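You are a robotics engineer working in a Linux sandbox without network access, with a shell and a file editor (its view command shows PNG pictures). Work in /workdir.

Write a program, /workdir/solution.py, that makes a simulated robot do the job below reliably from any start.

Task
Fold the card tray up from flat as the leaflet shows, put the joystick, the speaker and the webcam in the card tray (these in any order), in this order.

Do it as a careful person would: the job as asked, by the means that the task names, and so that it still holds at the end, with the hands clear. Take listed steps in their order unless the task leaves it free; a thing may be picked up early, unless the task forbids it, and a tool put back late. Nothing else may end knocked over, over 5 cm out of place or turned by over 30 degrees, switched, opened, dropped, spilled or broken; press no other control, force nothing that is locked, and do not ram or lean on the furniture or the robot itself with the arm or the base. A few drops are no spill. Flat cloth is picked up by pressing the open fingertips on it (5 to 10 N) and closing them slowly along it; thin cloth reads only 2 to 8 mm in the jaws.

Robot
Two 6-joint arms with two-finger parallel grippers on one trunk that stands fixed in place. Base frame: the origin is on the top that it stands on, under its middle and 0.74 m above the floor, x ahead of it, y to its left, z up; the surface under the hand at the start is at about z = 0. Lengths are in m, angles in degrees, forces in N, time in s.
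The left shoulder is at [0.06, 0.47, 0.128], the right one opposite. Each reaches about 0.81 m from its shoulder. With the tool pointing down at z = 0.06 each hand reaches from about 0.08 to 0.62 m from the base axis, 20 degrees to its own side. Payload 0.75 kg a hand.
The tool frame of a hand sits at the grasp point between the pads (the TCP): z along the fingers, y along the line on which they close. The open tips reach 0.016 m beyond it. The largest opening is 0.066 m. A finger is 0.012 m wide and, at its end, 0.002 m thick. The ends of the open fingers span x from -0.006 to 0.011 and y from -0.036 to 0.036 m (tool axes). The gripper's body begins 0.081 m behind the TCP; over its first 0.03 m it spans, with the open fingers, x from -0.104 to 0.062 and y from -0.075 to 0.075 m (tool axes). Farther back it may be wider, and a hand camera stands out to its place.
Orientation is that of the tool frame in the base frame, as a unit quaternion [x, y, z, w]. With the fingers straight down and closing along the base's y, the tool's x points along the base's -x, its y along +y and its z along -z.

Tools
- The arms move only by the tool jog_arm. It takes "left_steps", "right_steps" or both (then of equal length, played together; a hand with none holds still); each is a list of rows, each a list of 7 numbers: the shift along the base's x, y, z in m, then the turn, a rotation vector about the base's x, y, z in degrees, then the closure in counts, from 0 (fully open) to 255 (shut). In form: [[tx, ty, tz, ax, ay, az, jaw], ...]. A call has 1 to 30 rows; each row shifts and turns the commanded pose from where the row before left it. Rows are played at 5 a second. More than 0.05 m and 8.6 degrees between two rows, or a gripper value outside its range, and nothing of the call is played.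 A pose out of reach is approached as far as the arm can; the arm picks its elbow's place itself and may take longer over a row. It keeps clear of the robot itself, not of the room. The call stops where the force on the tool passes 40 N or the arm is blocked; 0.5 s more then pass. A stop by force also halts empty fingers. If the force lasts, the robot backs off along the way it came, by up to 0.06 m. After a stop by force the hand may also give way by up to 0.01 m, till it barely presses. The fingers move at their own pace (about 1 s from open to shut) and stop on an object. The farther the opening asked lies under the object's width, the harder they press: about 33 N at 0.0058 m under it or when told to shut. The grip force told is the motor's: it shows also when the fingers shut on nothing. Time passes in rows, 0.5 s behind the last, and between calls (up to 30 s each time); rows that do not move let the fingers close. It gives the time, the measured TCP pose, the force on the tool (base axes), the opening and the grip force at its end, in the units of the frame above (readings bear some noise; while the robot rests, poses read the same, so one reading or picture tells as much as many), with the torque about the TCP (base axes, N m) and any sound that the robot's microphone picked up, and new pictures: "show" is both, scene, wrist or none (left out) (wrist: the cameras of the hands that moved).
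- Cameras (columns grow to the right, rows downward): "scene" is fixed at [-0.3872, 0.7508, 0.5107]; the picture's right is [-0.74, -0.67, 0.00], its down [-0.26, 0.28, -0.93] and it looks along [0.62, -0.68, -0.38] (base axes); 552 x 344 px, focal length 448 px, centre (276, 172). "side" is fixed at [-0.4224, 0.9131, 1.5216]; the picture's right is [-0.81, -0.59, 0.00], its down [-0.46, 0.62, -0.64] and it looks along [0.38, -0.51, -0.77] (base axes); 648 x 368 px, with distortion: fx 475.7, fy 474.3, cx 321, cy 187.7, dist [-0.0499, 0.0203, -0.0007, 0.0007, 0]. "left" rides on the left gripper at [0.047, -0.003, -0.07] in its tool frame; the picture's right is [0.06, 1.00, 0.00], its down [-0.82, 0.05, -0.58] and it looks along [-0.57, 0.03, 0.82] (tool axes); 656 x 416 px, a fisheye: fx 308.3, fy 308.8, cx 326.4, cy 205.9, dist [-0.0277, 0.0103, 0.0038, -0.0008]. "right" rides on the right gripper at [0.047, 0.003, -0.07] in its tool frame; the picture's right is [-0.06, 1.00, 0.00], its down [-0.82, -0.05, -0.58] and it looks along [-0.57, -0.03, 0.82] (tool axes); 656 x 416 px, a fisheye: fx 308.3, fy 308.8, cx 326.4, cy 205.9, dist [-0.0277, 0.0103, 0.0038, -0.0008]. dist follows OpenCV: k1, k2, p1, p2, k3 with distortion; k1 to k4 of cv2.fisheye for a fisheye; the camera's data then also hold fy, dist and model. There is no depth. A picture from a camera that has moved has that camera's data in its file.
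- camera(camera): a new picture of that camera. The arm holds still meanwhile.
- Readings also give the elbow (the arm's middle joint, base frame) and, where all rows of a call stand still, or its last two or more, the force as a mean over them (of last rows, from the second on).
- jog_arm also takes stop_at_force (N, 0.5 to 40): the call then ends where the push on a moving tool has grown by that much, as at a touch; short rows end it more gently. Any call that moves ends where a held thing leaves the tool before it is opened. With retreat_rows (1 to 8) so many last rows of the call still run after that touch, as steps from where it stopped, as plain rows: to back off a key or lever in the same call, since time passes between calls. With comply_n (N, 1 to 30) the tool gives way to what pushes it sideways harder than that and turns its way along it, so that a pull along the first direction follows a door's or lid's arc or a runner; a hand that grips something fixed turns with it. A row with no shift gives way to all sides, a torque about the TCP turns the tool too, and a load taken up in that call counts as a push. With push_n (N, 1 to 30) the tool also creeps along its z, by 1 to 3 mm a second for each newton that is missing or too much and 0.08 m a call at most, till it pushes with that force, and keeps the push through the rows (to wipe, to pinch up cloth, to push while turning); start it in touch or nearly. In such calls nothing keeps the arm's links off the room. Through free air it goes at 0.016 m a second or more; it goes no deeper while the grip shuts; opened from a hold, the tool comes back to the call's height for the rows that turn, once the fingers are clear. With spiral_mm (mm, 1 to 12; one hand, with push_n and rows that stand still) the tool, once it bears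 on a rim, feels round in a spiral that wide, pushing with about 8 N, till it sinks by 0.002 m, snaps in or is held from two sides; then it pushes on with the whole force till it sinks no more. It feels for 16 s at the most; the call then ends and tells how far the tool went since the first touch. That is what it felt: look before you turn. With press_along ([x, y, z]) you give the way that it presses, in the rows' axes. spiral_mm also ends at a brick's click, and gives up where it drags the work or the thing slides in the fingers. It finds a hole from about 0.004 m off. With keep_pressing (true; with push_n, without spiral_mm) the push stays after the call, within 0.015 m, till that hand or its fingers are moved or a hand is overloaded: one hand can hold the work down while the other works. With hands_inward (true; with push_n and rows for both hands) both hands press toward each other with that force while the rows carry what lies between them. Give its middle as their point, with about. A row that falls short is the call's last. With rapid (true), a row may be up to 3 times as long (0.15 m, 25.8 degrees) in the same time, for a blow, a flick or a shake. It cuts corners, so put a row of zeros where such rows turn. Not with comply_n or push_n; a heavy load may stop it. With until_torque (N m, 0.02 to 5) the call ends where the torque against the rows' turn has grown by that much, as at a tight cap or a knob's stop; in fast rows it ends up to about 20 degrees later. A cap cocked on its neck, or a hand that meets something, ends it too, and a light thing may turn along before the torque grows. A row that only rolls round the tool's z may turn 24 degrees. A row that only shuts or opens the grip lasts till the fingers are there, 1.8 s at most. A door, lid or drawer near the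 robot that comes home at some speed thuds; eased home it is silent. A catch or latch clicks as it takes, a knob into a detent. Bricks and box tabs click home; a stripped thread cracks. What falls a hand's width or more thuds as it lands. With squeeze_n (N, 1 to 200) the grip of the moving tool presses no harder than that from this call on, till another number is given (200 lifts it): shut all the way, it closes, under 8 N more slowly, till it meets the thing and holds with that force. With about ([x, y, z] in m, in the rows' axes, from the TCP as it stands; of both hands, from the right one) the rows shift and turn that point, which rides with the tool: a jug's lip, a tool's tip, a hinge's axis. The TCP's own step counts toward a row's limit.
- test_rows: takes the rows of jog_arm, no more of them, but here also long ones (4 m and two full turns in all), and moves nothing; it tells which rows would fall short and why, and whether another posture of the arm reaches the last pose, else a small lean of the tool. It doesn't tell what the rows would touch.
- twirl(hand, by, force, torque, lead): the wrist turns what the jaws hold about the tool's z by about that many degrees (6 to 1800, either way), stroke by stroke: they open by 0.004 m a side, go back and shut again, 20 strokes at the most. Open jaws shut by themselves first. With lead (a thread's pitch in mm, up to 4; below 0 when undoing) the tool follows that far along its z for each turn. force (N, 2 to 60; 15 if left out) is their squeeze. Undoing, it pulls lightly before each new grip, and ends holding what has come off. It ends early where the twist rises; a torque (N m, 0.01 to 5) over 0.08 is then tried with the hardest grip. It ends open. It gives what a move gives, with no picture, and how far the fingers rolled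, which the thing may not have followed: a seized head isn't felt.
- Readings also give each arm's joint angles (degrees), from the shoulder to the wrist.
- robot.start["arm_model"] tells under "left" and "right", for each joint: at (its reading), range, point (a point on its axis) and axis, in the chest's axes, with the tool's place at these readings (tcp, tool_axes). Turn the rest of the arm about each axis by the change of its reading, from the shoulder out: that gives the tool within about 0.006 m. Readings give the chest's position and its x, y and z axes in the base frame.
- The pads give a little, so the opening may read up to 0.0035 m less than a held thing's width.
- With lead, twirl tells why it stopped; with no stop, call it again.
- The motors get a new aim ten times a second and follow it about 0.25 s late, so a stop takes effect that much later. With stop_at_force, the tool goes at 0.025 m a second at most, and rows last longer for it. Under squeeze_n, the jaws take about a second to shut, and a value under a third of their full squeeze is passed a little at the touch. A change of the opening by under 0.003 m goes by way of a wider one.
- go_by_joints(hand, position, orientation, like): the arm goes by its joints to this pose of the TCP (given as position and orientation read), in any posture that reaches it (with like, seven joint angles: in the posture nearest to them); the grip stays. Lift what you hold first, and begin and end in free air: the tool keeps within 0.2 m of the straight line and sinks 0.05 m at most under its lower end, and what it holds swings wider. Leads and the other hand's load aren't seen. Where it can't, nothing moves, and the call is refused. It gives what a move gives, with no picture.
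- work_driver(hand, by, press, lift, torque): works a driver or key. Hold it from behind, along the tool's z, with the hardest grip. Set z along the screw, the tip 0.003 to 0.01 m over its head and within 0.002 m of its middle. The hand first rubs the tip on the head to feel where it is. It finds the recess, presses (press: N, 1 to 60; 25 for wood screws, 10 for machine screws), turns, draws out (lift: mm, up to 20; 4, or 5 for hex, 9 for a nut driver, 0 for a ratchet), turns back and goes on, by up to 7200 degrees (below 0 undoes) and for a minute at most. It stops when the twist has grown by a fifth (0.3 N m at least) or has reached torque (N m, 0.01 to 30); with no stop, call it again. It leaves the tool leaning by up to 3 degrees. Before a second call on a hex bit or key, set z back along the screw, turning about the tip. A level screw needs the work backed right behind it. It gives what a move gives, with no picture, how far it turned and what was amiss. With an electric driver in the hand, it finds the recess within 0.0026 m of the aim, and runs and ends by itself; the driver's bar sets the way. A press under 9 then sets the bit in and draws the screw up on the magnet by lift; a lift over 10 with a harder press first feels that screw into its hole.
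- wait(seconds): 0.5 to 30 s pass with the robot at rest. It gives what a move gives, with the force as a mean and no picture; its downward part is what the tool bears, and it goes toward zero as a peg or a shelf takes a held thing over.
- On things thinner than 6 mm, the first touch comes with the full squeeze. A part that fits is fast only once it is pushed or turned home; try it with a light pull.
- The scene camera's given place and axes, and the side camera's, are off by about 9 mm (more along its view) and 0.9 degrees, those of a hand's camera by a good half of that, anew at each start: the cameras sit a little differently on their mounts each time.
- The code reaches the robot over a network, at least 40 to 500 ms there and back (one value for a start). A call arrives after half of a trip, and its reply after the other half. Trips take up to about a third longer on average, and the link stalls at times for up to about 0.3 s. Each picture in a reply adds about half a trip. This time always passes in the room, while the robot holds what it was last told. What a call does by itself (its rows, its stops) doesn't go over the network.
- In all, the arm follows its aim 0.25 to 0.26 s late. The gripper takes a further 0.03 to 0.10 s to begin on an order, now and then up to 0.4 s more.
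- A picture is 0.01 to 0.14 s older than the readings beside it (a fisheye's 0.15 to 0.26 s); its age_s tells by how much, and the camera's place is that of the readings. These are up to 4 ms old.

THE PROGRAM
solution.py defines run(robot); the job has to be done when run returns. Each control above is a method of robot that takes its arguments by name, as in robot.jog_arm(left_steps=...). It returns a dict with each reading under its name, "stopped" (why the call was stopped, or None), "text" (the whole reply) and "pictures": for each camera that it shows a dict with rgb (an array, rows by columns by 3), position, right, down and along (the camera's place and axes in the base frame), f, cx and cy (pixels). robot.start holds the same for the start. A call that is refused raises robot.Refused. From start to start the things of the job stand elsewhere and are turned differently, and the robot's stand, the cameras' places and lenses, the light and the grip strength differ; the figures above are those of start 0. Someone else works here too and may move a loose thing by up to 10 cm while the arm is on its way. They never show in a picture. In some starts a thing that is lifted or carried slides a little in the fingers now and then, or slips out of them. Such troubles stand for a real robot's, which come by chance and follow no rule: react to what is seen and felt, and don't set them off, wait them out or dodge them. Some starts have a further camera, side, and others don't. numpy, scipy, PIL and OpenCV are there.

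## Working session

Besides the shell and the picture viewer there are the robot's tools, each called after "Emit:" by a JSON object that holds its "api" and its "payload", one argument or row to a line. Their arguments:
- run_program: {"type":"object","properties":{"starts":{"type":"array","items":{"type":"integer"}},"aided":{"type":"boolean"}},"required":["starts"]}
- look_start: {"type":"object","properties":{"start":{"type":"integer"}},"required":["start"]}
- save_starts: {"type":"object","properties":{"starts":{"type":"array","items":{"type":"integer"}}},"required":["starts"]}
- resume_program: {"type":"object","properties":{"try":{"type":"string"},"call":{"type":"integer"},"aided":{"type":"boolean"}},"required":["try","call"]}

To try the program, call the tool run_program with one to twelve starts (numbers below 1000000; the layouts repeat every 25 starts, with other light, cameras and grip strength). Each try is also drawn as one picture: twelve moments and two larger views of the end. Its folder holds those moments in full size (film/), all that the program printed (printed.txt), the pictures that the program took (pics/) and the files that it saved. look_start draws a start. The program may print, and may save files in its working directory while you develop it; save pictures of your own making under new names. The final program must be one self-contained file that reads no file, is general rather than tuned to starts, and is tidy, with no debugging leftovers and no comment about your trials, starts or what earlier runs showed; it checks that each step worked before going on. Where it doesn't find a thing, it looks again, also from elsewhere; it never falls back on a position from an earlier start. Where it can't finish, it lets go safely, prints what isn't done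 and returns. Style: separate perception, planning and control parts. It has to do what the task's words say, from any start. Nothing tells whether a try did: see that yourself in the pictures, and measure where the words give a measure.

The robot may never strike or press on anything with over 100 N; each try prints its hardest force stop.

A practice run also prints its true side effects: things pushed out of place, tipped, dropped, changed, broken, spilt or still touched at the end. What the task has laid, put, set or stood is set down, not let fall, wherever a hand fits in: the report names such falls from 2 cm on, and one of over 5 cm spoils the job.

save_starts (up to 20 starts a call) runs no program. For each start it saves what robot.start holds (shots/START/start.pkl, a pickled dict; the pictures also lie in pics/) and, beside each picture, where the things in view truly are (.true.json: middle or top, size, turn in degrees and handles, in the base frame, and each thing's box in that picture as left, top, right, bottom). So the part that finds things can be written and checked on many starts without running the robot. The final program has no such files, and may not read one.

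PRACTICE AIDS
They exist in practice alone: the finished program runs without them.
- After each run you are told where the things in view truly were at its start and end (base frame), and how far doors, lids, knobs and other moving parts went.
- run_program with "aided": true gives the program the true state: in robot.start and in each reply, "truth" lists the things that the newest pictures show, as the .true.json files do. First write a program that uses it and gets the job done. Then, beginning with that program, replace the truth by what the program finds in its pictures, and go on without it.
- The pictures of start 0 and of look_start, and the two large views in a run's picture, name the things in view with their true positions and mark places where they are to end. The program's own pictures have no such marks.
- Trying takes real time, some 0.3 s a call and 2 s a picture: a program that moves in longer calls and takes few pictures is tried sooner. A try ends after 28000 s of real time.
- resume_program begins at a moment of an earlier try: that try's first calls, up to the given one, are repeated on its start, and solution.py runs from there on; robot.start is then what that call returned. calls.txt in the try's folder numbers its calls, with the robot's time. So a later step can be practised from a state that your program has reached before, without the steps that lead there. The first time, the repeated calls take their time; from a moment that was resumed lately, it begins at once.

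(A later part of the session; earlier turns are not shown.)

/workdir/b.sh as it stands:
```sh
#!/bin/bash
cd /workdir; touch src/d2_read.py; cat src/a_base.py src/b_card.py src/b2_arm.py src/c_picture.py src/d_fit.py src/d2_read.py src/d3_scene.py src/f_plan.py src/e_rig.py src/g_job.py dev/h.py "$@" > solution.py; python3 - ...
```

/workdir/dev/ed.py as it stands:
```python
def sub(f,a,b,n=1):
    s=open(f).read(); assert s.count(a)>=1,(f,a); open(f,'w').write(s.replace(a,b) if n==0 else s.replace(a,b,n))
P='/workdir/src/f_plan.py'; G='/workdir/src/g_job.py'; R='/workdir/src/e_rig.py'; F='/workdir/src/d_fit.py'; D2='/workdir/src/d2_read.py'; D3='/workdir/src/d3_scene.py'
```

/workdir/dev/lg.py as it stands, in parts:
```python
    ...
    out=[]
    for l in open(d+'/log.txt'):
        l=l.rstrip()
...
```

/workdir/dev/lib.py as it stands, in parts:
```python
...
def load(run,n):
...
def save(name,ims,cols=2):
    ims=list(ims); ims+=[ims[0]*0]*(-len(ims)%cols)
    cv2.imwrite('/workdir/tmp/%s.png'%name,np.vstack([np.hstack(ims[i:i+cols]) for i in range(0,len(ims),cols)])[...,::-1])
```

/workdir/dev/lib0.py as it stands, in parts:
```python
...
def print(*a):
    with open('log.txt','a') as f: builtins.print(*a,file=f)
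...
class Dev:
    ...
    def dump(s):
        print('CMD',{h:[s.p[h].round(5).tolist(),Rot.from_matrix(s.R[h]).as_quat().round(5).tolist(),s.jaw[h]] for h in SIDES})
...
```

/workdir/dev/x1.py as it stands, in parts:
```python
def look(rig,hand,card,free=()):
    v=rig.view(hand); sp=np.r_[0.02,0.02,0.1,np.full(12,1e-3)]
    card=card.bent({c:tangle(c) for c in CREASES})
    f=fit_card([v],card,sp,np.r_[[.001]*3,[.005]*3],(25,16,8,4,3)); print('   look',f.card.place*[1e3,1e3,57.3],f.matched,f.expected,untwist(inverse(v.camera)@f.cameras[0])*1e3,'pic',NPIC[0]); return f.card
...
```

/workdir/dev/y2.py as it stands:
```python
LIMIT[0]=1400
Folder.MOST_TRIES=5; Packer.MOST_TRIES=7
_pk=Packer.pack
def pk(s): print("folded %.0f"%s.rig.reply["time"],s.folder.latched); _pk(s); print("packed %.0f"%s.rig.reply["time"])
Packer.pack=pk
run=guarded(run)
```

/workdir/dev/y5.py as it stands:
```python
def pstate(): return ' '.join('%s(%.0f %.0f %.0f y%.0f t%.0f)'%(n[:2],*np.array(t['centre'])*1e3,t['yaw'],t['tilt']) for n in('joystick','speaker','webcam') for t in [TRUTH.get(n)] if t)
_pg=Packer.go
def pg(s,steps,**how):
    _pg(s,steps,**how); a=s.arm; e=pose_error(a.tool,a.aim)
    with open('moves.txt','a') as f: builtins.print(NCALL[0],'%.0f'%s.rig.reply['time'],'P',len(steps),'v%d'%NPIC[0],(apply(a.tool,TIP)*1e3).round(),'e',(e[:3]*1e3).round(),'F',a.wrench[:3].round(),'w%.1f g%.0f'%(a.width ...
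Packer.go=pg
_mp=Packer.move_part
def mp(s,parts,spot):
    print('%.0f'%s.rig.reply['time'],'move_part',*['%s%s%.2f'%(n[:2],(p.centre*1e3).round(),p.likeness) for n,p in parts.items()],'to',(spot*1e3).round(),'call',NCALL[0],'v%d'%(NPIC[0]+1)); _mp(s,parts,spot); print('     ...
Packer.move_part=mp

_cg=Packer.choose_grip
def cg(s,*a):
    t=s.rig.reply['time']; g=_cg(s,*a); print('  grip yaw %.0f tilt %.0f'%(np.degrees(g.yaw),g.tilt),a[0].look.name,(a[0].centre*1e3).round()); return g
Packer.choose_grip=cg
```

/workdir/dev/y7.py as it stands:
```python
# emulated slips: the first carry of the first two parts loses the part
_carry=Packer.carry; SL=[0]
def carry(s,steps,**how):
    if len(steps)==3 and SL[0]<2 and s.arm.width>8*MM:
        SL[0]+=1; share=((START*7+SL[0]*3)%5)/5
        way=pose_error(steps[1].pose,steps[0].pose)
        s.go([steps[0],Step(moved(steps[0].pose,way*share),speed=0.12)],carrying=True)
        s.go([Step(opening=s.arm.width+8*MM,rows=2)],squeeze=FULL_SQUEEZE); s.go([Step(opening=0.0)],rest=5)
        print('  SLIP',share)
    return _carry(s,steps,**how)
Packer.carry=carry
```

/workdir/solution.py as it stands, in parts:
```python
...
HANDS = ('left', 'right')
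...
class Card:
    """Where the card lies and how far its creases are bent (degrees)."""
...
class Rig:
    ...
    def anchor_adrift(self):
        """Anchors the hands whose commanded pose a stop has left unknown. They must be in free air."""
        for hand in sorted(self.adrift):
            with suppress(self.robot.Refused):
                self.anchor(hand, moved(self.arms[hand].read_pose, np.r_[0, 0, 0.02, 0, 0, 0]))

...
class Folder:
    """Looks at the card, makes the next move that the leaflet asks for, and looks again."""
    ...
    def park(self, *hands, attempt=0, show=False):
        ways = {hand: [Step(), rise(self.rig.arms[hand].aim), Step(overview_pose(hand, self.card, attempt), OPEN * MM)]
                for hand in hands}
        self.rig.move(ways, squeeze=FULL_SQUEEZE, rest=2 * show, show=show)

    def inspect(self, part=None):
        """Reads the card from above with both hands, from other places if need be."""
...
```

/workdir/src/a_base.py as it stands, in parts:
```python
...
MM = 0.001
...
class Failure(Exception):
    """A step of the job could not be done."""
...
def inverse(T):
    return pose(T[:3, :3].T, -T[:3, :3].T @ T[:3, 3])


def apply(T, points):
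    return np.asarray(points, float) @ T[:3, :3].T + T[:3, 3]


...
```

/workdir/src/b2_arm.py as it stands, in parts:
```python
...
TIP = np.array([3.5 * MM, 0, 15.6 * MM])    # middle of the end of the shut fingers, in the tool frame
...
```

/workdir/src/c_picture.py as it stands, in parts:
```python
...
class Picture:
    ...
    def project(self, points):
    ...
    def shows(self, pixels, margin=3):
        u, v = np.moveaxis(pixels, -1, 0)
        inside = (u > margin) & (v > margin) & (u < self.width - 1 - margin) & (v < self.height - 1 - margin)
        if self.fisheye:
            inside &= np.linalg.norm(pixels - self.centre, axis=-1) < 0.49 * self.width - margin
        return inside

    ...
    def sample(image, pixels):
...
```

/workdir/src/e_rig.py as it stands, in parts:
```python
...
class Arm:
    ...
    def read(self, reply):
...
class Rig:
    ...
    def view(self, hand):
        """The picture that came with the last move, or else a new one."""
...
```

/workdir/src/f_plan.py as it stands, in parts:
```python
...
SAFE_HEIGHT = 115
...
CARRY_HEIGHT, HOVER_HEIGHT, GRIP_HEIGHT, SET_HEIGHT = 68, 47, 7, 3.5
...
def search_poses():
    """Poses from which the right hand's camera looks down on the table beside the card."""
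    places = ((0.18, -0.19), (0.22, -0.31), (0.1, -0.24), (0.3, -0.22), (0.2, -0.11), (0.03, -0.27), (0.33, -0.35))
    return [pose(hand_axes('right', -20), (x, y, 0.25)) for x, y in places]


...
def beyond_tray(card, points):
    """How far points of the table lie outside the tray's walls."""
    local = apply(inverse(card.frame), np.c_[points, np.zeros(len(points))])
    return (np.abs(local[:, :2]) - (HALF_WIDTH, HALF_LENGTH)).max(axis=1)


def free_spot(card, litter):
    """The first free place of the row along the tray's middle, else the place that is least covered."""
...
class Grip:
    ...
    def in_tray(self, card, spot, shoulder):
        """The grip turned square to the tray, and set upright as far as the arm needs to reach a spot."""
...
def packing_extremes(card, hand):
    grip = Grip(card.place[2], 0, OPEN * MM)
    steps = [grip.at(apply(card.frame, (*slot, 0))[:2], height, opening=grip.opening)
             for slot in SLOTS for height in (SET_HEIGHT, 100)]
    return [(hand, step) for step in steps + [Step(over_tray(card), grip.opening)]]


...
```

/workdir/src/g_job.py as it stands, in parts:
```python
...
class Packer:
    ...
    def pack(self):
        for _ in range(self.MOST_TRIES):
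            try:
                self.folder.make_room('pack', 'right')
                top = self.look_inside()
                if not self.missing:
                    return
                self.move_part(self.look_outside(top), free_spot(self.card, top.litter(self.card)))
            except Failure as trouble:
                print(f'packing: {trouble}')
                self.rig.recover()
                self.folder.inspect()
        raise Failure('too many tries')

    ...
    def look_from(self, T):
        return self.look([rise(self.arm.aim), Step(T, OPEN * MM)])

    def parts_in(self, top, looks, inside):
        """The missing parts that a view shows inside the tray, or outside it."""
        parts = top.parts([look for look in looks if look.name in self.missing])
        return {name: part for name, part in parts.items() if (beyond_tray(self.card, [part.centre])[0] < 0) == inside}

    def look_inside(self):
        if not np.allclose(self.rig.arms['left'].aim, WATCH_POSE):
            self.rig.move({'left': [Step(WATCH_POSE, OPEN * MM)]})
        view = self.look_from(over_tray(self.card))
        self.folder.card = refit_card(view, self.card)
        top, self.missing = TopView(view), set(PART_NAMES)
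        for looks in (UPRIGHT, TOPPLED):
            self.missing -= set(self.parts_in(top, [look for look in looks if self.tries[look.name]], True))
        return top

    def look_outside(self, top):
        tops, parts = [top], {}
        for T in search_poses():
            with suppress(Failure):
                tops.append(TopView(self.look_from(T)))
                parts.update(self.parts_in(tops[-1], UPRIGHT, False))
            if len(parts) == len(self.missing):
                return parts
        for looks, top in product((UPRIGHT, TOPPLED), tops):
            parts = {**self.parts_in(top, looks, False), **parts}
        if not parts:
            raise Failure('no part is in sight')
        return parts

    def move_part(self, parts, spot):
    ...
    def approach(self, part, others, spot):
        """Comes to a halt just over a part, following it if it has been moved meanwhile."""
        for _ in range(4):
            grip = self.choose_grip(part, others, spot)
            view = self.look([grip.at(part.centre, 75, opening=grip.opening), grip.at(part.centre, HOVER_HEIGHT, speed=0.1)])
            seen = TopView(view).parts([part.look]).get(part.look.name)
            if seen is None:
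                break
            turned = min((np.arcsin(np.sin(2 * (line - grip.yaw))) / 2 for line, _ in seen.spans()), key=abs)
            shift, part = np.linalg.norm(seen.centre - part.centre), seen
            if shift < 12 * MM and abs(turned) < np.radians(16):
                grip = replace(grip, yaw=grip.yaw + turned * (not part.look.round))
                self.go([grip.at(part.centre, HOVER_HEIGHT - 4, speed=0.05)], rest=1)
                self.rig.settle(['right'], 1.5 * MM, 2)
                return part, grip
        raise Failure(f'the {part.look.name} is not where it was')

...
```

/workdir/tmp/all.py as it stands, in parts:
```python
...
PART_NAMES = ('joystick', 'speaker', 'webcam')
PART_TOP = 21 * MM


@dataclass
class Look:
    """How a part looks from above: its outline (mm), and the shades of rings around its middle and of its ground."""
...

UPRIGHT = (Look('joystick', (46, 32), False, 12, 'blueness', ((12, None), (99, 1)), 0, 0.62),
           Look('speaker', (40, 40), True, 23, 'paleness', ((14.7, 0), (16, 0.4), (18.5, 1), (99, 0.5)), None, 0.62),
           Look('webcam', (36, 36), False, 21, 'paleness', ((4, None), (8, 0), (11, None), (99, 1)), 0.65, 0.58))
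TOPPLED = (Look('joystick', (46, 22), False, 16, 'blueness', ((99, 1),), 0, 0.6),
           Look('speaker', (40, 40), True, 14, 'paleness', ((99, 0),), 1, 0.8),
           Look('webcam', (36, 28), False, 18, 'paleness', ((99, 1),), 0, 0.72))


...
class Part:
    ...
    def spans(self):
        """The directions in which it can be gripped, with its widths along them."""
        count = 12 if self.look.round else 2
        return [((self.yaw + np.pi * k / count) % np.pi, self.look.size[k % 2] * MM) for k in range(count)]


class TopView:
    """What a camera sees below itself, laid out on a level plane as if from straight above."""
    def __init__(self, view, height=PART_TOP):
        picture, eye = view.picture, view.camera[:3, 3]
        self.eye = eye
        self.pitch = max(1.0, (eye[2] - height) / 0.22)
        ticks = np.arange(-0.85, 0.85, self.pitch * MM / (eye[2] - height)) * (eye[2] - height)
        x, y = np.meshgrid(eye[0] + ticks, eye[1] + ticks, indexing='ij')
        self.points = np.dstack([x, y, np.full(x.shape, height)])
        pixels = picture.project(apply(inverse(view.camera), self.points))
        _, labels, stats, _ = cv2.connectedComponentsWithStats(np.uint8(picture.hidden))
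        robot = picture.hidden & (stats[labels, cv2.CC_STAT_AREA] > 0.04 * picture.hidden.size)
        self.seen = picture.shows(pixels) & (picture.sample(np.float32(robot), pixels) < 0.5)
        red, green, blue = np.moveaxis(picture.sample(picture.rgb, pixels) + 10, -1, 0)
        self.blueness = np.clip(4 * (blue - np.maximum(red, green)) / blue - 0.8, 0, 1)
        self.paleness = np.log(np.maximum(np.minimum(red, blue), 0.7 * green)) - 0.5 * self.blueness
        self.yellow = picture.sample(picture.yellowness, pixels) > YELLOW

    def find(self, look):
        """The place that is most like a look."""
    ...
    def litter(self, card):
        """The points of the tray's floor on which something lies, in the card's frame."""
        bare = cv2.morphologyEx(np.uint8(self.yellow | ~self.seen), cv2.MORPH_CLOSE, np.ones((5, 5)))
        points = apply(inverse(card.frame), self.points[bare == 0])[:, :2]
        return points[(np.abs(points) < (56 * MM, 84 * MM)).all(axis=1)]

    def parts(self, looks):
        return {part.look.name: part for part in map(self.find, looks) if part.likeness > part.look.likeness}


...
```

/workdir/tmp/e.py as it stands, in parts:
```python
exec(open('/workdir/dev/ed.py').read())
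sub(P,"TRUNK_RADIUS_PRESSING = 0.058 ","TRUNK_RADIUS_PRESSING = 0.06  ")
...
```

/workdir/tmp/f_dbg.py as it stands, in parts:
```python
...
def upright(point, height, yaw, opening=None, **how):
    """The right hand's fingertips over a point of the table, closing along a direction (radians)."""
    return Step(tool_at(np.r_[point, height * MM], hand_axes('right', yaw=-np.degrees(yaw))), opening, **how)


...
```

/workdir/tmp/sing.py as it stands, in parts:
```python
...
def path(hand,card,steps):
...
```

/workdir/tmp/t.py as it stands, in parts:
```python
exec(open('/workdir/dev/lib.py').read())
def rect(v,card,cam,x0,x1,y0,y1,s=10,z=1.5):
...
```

```bash
cd /workdir && cat > tmp/p5.py <<'E'
# part finder over all packing views with truth
exec(open('/workdir/dev/lib.py').read())
from multiprocessing import Pool
cv2.setNumThreads(1)
def jobs():
    for d in sorted(glob.glob('/workdir/runs/04[5679]*')+glob.glob('/workdir/runs/05*')):
        run=d.split('/')[-1]
        if not os.path.exists(d+'/log.txt'): continue
        m=re.search(r'move_part.* v(\d+)',open(d+'/log.txt').read())
        if m:
            for f in sorted(glob.glob(d+'/v*.pkl')):
                n=int(f[-7:-4])
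                if n>=int(m.group(1))-2: yield run,n
def one(j):
    v=load(*j)
    if v.hand!='right' or not v.truth: return []
    z=v.camera[2,3]
    if 0.2<z<0.228 or 0.232<z<0.28: return []
    top=TopView(v); out=[]
    for name in PART_NAMES:
        t=v.truth.get(name)
        if not t: continue
        c=np.array(t['centre']); fresh=name in v.fresh
        off=np.abs(c[:2]-v.camera[:2,3]).max()/(z-0.02)
        row=[j,name,'hover' if z<0.2 else 'high',fresh,off,t['tilt']]
        for looks in (UPRIGHT,TOPPLED):
            p=max((top.find(l) for l in looks if l.name==name),key=lambda p:p.likeness-p.look.likeness)
            row.append((p.likeness,np.linalg.norm(p.centre-c[:2])*1e3,p.look.likeness))
        out.append(row)
    return out
with Pool(8) as P: R=sum(P.map(one,list(jobs())),[])
pickle.dump(R,open('/workdir/tmp/p5.pkl','wb'))
for kind in('hover','high'):
  for name in PART_NAMES:
    S=[r for r in R if r[1]==name and r[2]==kind]
    pos=sorted((r[6][0]*(r[6][1]<22),r[0]) for r in S if r[3] and r[4]<(0.66 if kind=='hover' else 0.3) and r[5]<10)
    neg=sorted((r[6][0],r[0]) for r in S if r[6][1]>25)[::-1]
    negt=sorted((r[7][0],r[0]) for r in S if r[7][1]>25)[::-1]
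    f=lambda L,n:' '.join('%.2f:%s/%d'%(a,b[0].replace('_start','s')[1:],b[1]) for a,b in L[:n])
    print(kind,name,len(pos),'med %.2f'%pos[len(pos)//2][0],'low',f(pos,6),'| false',f(neg,3),'| falseT',f(negt,2))
    T=[r for r in S if r[3] and r[4]<(0.66 if kind=='hover' else 0.3) and r[5]>=10]
    if T: print('    toppled',' '.join('t%d:%.2f/%.2f'%(r[5],r[6][0]*(r[6][1]<22),r[7][0]*(r[7][1]<22)) for r in T[::max(1,len(T)//6)]))
E
nproc; time python3 tmp/p5.py
```

```text
2
hover joystick 25 med 0.76 low 0.00:47s50/23 0.00:49s200/30 0.61:47s48/16 0.67:49s205/17 0.71:47s48/31 0.74:47s40/16 | false 0.34:47s48/22 0.33:49s200/30 0.29:47s50/23 | falseT 0.23:49s200/30 0.22:47s48/22
    toppled t90:0.38/0.62 t116:0.53/0.64
hover speaker 35 med 0.43 low 0.00:45s1/85 0.00:45s23/84 0.00:45s3/84 0.00:47s25/21 0.00:47s26/15 0.00:47s40/16 | false 0.60:49s205/17 0.59:49s202/24 0.58:49s202/38 | falseT 0.68:45s3/84 0.65:49s202/24
    toppled t21:0.00/0.00 t19:0.65/0.63
hover webcam 30 med 0.80 low 0.00:45s1/89 0.00:45s3/88 0.00:49s205/28 0.00:49s205/54 0.00:49s205/63 0.00:49s205/68 | false 0.33:47s26/15 0.33:49s200/94 0.33:47s51/15 | falseT 0.60:49s200/62 0.54:47s40/21
    toppled t176:0.00/0.71 t176:0.00/0.70 t176:0.00/0.70 t176:0.00/0.70 t176:0.00/0.71 t35:0.65/0.00
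high joystick 32 med 0.87 low 0.73:49s200/39 0.79:49s202/55 0.80:49s202/50 0.81:47s37/29 0.81:49s200/35 0.82:45s3/83 | false 0.44:47s73/19 0.42:47s73/24 0.41:45s23/92 | falseT 0.40:45s23/92 0.38:45s23/87
    toppled t90:0.54/0.76 t90:0.55/0.78 t90:0.56/0.81 t90:0.54/0.75 t90:0.56/0.78 t116:0.63/0.89 t116:0.64/0.87
high speaker 65 med 0.85 low 0.66:47s65/23 0.66:47s65/28 0.68:49s200/75 0.71:45s3/90 0.71:47s37/25 0.71:47s37/29 | false 0.61:47s73/19 0.60:47s65/18 0.59:47s40/19 | falseT 0.68:49s205/53 0.68:49s205/58
    toppled t21:0.69/0.79 t19:0.72/0.79 t19:0.74/0.78
high webcam 47 med 0.80 low 0.73:49s202/32 0.75:49s202/46 0.75:45s3/83 0.75:49s202/51 0.76:47s40/15 0.76:49s202/56 | false 0.41:49s200/37 0.40:49s200/58 0.40:49s200/79 | falseT 0.58:45s3/86 0.58:45s3/90
    toppled t176:0.00/0.71 t176:0.00/0.71 t176:0.00/0.69 t176:0.00/0.71 t176:0.00/0.70 t176:0.00/0.69 t35:0.77/0.00
real	2m33.411s
user	4m58.321s
sys	0m1.347s
```

```bash
cd /workdir && python3 - <<'E'
exec(open('/workdir/dev/ed.py').read())
sub(D3,"""        pixels = picture.project(apply(inverse(view.camera), self.points))
""","""        local = apply(inverse(view.camera), self.points)
        pixels = picture.project(local)
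""")
sub(D3,"""        self.seen = picture.shows(pixels) & (picture.sample(np.float32(robot), pixels) < 0.5)
""","""        between_fingers = np.abs(local[..., 0]) / np.linalg.norm(local[..., 1:], axis=-1) < view.opening / 2 / FINGER_DISTANCE
        self.seen = picture.shows(pixels) & (between_fingers | (picture.sample(np.float32(robot), pixels) < 0.5))
""")
sub(D3,"PART_TOP = 21 * MM\n","PART_TOP = 21 * MM\nFINGER_DISTANCE = 96 * MM   # from a hand's camera to its fingertips\n")
sub(D3,"""           Look('webcam', (36, 28), False, 18, 'paleness', ((99, 1),), 0, 0.72))
""","""           Look('webcam', (36, 36), False, 26, 'paleness', ((99, 1),), 0, 0.68),
           Look('webcam', (36, 24), False, 26, 'paleness', ((99, 1),), 0, 0.68))
LOOKS = UPRIGHT + TOPPLED
""")
sub(D3,"""    def parts(self, looks):
        return {part.look.name: part for part in map(self.find, looks) if part.likeness > part.look.likeness}
""","""    def parts(self, looks=LOOKS, lenience=0.0):
        \"\"\"The parts in view by name, each where it is best borne out, and no two in one place.\"\"\"
        parts = {}
        for part in sorted(map(self.find, looks), key=lambda part: part.look.likeness - part.likeness):
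            alone = all(np.linalg.norm(part.centre - other.centre) > 22 * MM for other in parts.values())
            if alone and part.likeness > part.look.likeness - lenience:
                parts.setdefault(part.look.name, part)
        return parts
""")
sub(G,'''    def parts_in(self, top, looks, inside):
        """The missing parts that a view shows inside the tray, or outside it."""
        parts = top.parts([look for look in looks if look.name in self.missing])
        return {name: part for name, part in parts.items() if (beyond_tray(self.card, [part.centre])[0] < 0) == inside}
''','''    def in_tray(self, part):
        return beyond_tray(self.card, [part.centre])[0] < 0
''')
sub(G,'''        top, self.missing = TopView(view), set(PART_NAMES)
        for looks in (UPRIGHT, TOPPLED):
            self.missing -= set(self.parts_in(top, [look for look in looks if self.tries[look.name]], True))
        return top

    def look_outside(self, top):
        tops, parts = [top], {}
        for T in search_poses():
            with suppress(Failure):
                tops.append(TopView(self.look_from(T)))
                parts.update(self.parts_in(tops[-1], UPRIGHT, False))
            if len(parts) == len(self.missing):
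                return parts
        for looks, top in product((UPRIGHT, TOPPLED), tops):
            parts = {**self.parts_in(top, looks, False), **parts}
        if not parts:
            raise Failure('no part is in sight')
        return parts
''','''        top = TopView(view)
        seen = list(top.parts().values())
        self.missing = set(PART_NAMES) - {part.look.name for part in seen if self.in_tray(part) and self.tries[part.look.name]}
        return seen, free_spot(self.card, top.litter(self.card))

    def look_outside(self, seen):
        """The missing parts, sought from place to place till each of them has been seen standing upright."""
        parts = {}
        for T in search_poses():
            with suppress(Failure):
                seen = seen + list(TopView(self.look_from(T)).parts().values())
            parts = {part.look.name: part for part in sorted(seen, key=lambda part: part.likeness - part.look.likeness)
                     if part.look.name in self.missing and not self.in_tray(part)}
            if sum(part.look in UPRIGHT for part in parts.values()) == len(self.missing):
                break
        if not parts:
            raise Failure('no part is in sight')
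        return parts
''')
sub(G,'''                top = self.look_inside()
                if not self.missing:
                    return
                self.move_part(self.look_outside(top), free_spot(self.card, top.litter(self.card)))
''','''                seen, spot = self.look_inside()
                if not self.missing:
                    return
                self.move_part(self.look_outside(seen), spot)
''')
sub(G,'''    def look_inside(self):
''','''    def look_inside(self):
        """Notes which parts are missing from the tray. Returns the parts in view and a free spot for the next."""
''')
sub(G,'''            seen = TopView(view).parts([part.look]).get(part.look.name)
            if seen is None:
                break
            turned = min((np.arcsin(np.sin(2 * (line - grip.yaw))) / 2 for line, _ in seen.spans()), key=abs)
            shift, part = np.linalg.norm(seen.centre - part.centre), seen
            if shift < 12 * MM and abs(turned) < np.radians(16):
''','''            seen = TopView(view).parts(lenience=0.06 * min(self.tries[part.look.name], 3)).get(part.look.name)
            if seen is None:
                break
            turned = min(((line - grip.yaw + np.pi / 2) % np.pi - np.pi / 2
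                          for line, width in seen.spans() if width < grip.opening - 12 * MM), key=abs, default=np.pi)
            shift, part = np.linalg.norm(seen.centre - part.centre), seen
            if shift < 12 * MM and abs(turned) < np.radians(16):
''')
sub(P,"for height in (SET_HEIGHT, 100)]","for height in (SET_HEIGHT, SAFE_HEIGHT)]")
E
cat > tmp/p6.py <<'E'
# parts() over all packing views with truth
exec(open('/workdir/dev/lib.py').read())
from multiprocessing import Pool
cv2.setNumThreads(1)
def jobs():
    for d in sorted(sum((glob.glob('/workdir/runs/'+a+'*') for a in sys.argv[1:]),[])):
        run=d.split('/')[-1]
        if not os.path.exists(d+'/log.txt'): continue
        m=re.search(r'move_part.* v(\d+)',open(d+'/log.txt').read())
        if m:
            for f in sorted(glob.glob(d+'/v*.pkl')):
                n=int(f[-7:-4])
                if int(m.group(1))-2<=n<int(m.group(1))+50: yield run,n
def one(j):
    v=load(*j)
    if v.hand!='right' or not v.truth: return []
    z=v.camera[2,3]
    if 0.2<z<0.226 or 0.233<z<0.28: return []
    t0=time.process_time(); top=TopView(v); parts=top.parts(lenience=0.06*(z<0.2)); dt=time.process_time()-t0; out=[]
    tip=apply(v.camera@inverse(v.d['mount']),TIP+Z*0.03)
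    for name in PART_NAMES:
        t=v.truth.get(name)
        if not t: continue
        c=np.array(t['centre'])
        should=name in v.fresh and (np.linalg.norm(tip[:2]-c[:2])<0.025 if z<0.2 else np.abs(c[:2]-v.camera[:2,3]).max()/(z-0.02)<0.3)
        p=parts.get(name)
        out.append((j,name,'hover' if z<0.2 else 'high',should,t['tilt'],p and (p.likeness-p.look.likeness,np.linalg.norm(p.centre-c[:2])*1e3,p.look in UPRIGHT),dt))
    return out
with Pool(2) as P: R=sum(P.map(one,list(jobs())),[])
tag=lambda r:'%s/%d'%(r[0][0].replace('_start','s')[1:],r[0][1])
print('time',np.mean([r[6] for r in R]))
for kind in('hover','high'):
  for name in PART_NAMES:
    S=[r for r in R if r[1]==name and r[2]==kind]
    ok=sorted((r for r in S if r[3] and r[5] and r[5][1]<22),key=lambda r:r[5][0])
    print(kind,name,len(ok),'low',*['%.2f:%s t%d%s'%(r[5][0],tag(r),r[4],'U' if r[5][2] else 'T') for r in ok[:3]],'| missed',*[tag(r)+' t%d'%r[4] for r in S if r[3] and not(r[5] and r[5][1]<22)][:6],
      '| false',*['%.2f:%s%s'%(r[5][0],tag(r),'U' if r[5][2] else 'T') for r in S if r[5] and r[5][1]>25][:6],'| wronglook',*[tag(r) for r in ok if r[5][2]!=(r[4]<45)][:4])
E
time python3 tmp/p6.py 045 047 049
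```

```text
time 1.2918855606401871
hover joystick 22 low -0.01:47s48/16 t0U 0.02:49s205/49 t90T 0.04:49s205/63 t116T | missed | false | wronglook
hover speaker 18 low 0.01:47s48/22 t0U 0.02:49s202/29 t0U 0.03:49s201/33 t19U | missed 49s205/28 t0 49s205/54 t0 | false | wronglook
hover webcam 22 low 0.16:49s202/42 t0U 0.16:49s202/52 t0U 0.17:49s202/33 t0U | missed | false | wronglook
high joystick 46 low 0.15:49s205/32 t90T 0.15:49s205/42 t90T 0.16:49s205/21 t90T | missed | false | wronglook
high speaker 69 low 0.04:47s65/23 t0U 0.04:47s65/28 t0U 0.07:45s3/94 t0U | missed | false | wronglook
high webcam 64 low 0.10:45s3/94 t0U 0.12:49s200/48 t176T 0.12:49s200/27 t176T | missed | false | wronglook
real	2m29.297s
user	4m43.761s
sys	0m0.829s
```

```bash
cd /workdir && cat > tmp/q1.py <<'E'
exec(open('/workdir/dev/lib.py').read())
for run,n in (('049_start205',28),('049_start205',54),('047_start48',22),('049_start202',29),('047_start65',23),('045_start3',94),('047_start73',19)):
    v=load(run,n); out=[]
    for h in (9,15,21,27,33):
        p=TopView(v,h*MM).find(UPRIGHT[1]); out.append('%.2f/%.0f'%(p.likeness,np.linalg.norm(p.centre-v.truth['speaker']['centre'][:2])*1e3))
    print(run,n,'z%.0f'%(v.camera[2,3]*1e3),*out)
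v=load('047_start48',16); print([('%.2f'%TopView(v,h*MM).find(UPRIGHT[0]).likeness) for h in (9,15,21,27)])
save('q',[v.raw,load('047_start48',22).raw])
E
python3 tmp/q1.py
```

```text
049_start205 28 z124 0.42/2 0.37/19 0.39/15 0.40/15 0.40/14
049_start205 54 z125 0.39/2 0.37/19 0.39/15 0.40/15 0.40/13
047_start48 22 z125 0.57/68 0.53/68 0.63/1 0.66/1 0.59/2
049_start202 29 z134 0.54/50 0.51/51 0.64/4 0.65/3 0.53/5
047_start65 23 z232 0.70/4 0.74/4 0.66/4 0.60/92 0.60/93
045_start3 94 z233 0.75/2 0.77/1 0.69/2 0.55/2 0.52/105
047_start73 19 z344 0.59/378 0.60/378 0.61/379 0.58/379 0.59/379
['0.48', '0.56', '0.61', '0.59']
```

View /workdir/tmp/q.png

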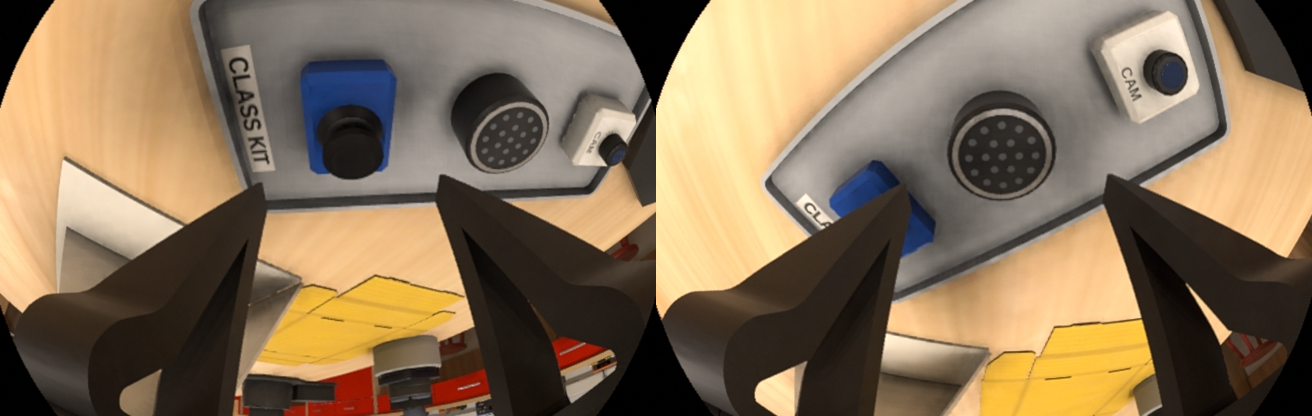

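```bash
cd /workdir && cat > tmp/q1.py <<'E'
exec(open('/workdir/dev/lib.py').read())
ims=[];ms=[]
for run,n in (('049_start205',28),('047_start48',22),('049_start202',29),('047_start65',23),('045_start3',94)):
    v=load(run,n); top=TopView(v); c=np.array(v.truth['speaker']['centre'][:2])
    i,j=np.unravel_index(np.linalg.norm(top.points[...,:2]-c,axis=-1).argmin(),top.seen.shape)
    a=top.paleness[i-35:i+35,j-35:j+35]; a=np.uint8(255*(a-a.min())/np.ptp(a)); m=np.uint8(top.seen[i-35:i+35,j-35:j+35])
    ims.append(cv2.resize(np.dstack([a,a*m,a*m]),None,fx=3,fy=3,interpolation=0)); print(v.opening)
save('q',ims,5)
E
python3 tmp/q1.py
```

```text
0.0627
0.0617
0.0619
0.066
0.066
```

View /workdir/tmp/q.png

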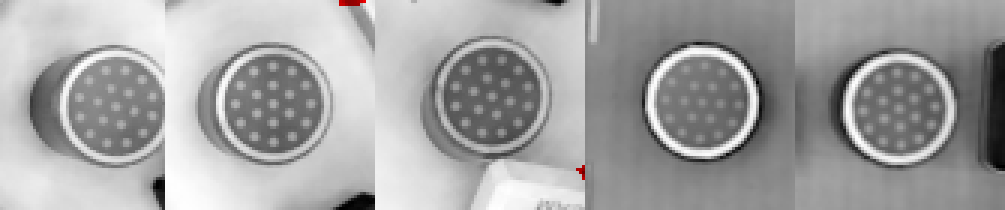

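```bash
cd /workdir && python3 - <<'E'
exec(open('/workdir/dev/ed.py').read())
sub(D3,"        ticks = np.arange(-0.85, 0.85, self.pitch * MM / (eye[2] - height)) * (eye[2] - height)\n",
"        span = max(0.125, 0.85 * (eye[2] - height))\n        ticks = np.arange(-span, span, self.pitch * MM)\n")
E
cat > tmp/q1.py <<'E'
exec(open('/workdir/dev/lib.py').read())
L=(('049_start205',28),('047_start48',22),('049_start202',29),('049_start201',33),('047_start65',23),('045_start3',94),('049_start201',14),('047_start73',19),('049_start205',17),('049_start202',24),('047_start65',18))
V=[load(*a) for a in L]; T=[TopView(v) for v in V]
for rings in (UPRIGHT[1].rings,((14.7,0),(15.7,.4),(18.3,1),(99,.1)),((14.5,0),(15.5,.5),(18.2,1),(19,.5),(99,0)),((14.5,0),(15.5,.5),(18.2,1),(99,None)),((14.5,0),(15.8,None),(18,1),(99,None)),((14.5,0),(15.8,None),(18,1),(19.2,None),(99,0.1))):
    look=replace(UPRIGHT[1],rings=rings); out=[]
    for v,t in zip(V,T):
        p=t.find(look); out.append('%.2f%s'%(p.likeness,'' if np.linalg.norm(p.centre-v.truth['speaker']['centre'][:2])<0.022 else 'F'))
    print(*out,rings)
E
python3 tmp/q1.py
```

```text
0.68 0.63 0.64 0.66 0.66 0.69 0.87 0.61F 0.63 0.59F 0.60F ((14.7, 0), (16, 0.4), (18.5, 1), (99, 0.5))
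0.54 0.49 0.52 0.53 0.77 0.81 0.78 0.42F 0.52 0.39F 0.43F ((14.7, 0), (15.7, 0.4), (18.3, 1), (99, 0.1))
0.54 0.48 0.50 0.55 0.78 0.81 0.81 0.41F 0.50 0.39F 0.43F ((14.5, 0), (15.5, 0.5), (18.2, 1), (19, 0.5), (99, 0))
0.63 0.53 0.56 0.68 0.85 0.85 0.90 0.64F 0.63F 0.62F 0.61F ((14.5, 0), (15.5, 0.5), (18.2, 1), (99, None))
0.70 0.60 0.64 0.74 0.91 0.90 0.91 0.66F 0.66F 0.64F 0.63F ((14.5, 0), (15.8, None), (18, 1), (99, None))
0.63 0.57 0.60 0.64 0.85 0.85 0.87 0.51F 0.59 0.46F 0.49F ((14.5, 0), (15.8, None), (18, 1), (19.2, None), (99, 0.1))
```

```bash
cd /workdir && cat > tmp/q1.py <<'E'
exec(open('/workdir/dev/lib.py').read())
L=(('049_start205',28),('047_start48',22),('049_start202',29),('049_start201',33),('047_start65',23),('045_start3',94),('049_start201',14),('047_start73',19),('049_start205',17),('049_start202',24),('047_start65',18))
V=[load(*a) for a in L]; T0=[TopView(v) for v in V]
for blur in (0,1.0):
  T=[copy.copy(t) for t in T0]
  for t in T:
    if blur: t.paleness=cv2.GaussianBlur(t.paleness,(0,0),blur/t.pitch)
  for rings in (((14,0),(15.5,None),(17.5,1),(19,None),(99,0.2)),((14.5,0),(16.2,None),(18.2,1),(19.4,None),(99,0.3)),((15,0),(16.5,None),(18.3,1),(19.5,None),(99,0.2)),((14.5,0),(16.2,None),(17.8,1),(19.4,None),(99,0.1))):
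    look=replace(UPRIGHT[1],rings=rings); out=[]
    for v,t in zip(V,T):
        p=t.find(look); out.append('%.2f%s'%(p.likeness,'' if np.linalg.norm(p.centre-v.truth['speaker']['centre'][:2])<0.022 else 'F'))
    print(blur,*out,rings)
E
python3 tmp/q1.py
```

```text
0 0.52 0.47F 0.47 0.61 0.77 0.79 0.85 0.45F 0.47F 0.47F 0.49F ((14, 0), (15.5, None), (17.5, 1), (19, None), (99, 0.2))
0 0.78 0.73 0.74 0.72 0.82 0.82 0.89 0.60F 0.71 0.60F 0.59F ((14.5, 0), (16.2, None), (18.2, 1), (19.4, None), (99, 0.3))
0 0.81 0.79 0.78 0.72 0.84 0.84 0.88 0.52F 0.76 0.61F 0.60F ((15, 0), (16.5, None), (18.3, 1), (19.5, None), (99, 0.2))
0 0.72 0.68 0.69 0.67 0.87 0.86 0.87 0.51F 0.66 0.49F 0.50F ((14.5, 0), (16.2, None), (17.8, 1), (19.4, None), (99, 0.1))
1.0 0.60 0.53 0.55 0.65 0.84 0.84 0.82 0.45F 0.51 0.47F 0.49F ((14, 0), (15.5, None), (17.5, 1), (19, None), (99, 0.2))
1.0 0.80 0.76 0.76 0.75 0.83 0.83 0.87 0.61F 0.72 0.61F 0.60F ((14.5, 0), (16.2, None), (18.2, 1), (19.4, None), (99, 0.3))
1.0 0.80 0.78 0.77 0.74 0.82 0.83 0.85 0.53F 0.74 0.62F 0.61F ((15, 0), (16.5, None), (18.3, 1), (19.5, None), (99, 0.2))
1.0 0.72 0.68 0.69 0.69 0.87 0.86 0.84 0.51F 0.63 0.50F 0.51F ((14.5, 0), (16.2, None), (17.8, 1), (19.4, None), (99, 0.1))
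```

```bash
cd /workdir && python3 - <<'E'
exec(open('/workdir/dev/ed.py').read())
sub(D3,"((14.7, 0), (16, 0.4), (18.5, 1), (99, 0.5)), None, 0.62)","((15, 0), (16.4, None), (18, 1), (19.4, None), (99, 0.1)), None, 0.64)")
sub(D3,"((12, None), (99, 1)), 0, 0.62)","((12, None), (99, 1)), 0, 0.58)")
E
time python3 tmp/p6.py 045 047 049
```

```text
time 1.340113138228972
hover joystick 22 low 0.06:49s205/63 t116T 0.07:47s48/16 t0U 0.08:49s205/49 t90T | missed | false | wronglook
hover speaker 20 low 0.03:49s201/33 t19U 0.09:47s48/22 t0U 0.09:49s202/29 t0U | missed | false | wronglook
hover webcam 22 low 0.16:49s202/42 t0U 0.16:49s202/52 t0U 0.17:49s202/33 t0U | missed | false | wronglook
high joystick 46 low 0.15:49s205/32 t90T 0.15:49s205/42 t90T 0.16:49s205/21 t90T | missed | false | wronglook
high speaker 69 low 0.03:49s201/28 t19U 0.04:49s201/24 t21U 0.04:49s201/32 t19U | missed | false | wronglook
high webcam 64 low 0.10:45s3/94 t0U 0.12:49s200/48 t176T 0.12:49s200/27 t176T | missed | false | wronglook
real	2m33.684s
user	4m54.070s
sys	0m0.751s
```

```bash
cd /workdir && cat > dev/y6b.py <<'E'
# pack-only with a pretended tray at the usual packing place
def fold(s):
    s.card=Card(np.array([0.16,0.02,0.0])); s.inspect()
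def insp(s,part=None):
    s.park(*HANDS); s.rig.anchor_adrift()
Folder.fold=fold; Folder.inspect=insp; Folder.make_room=lambda s,*a:None
refit_card=lambda view,card:card
E
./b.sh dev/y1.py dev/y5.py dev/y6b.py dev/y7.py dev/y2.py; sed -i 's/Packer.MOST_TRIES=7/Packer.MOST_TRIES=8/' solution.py
```

```text
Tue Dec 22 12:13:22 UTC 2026
```

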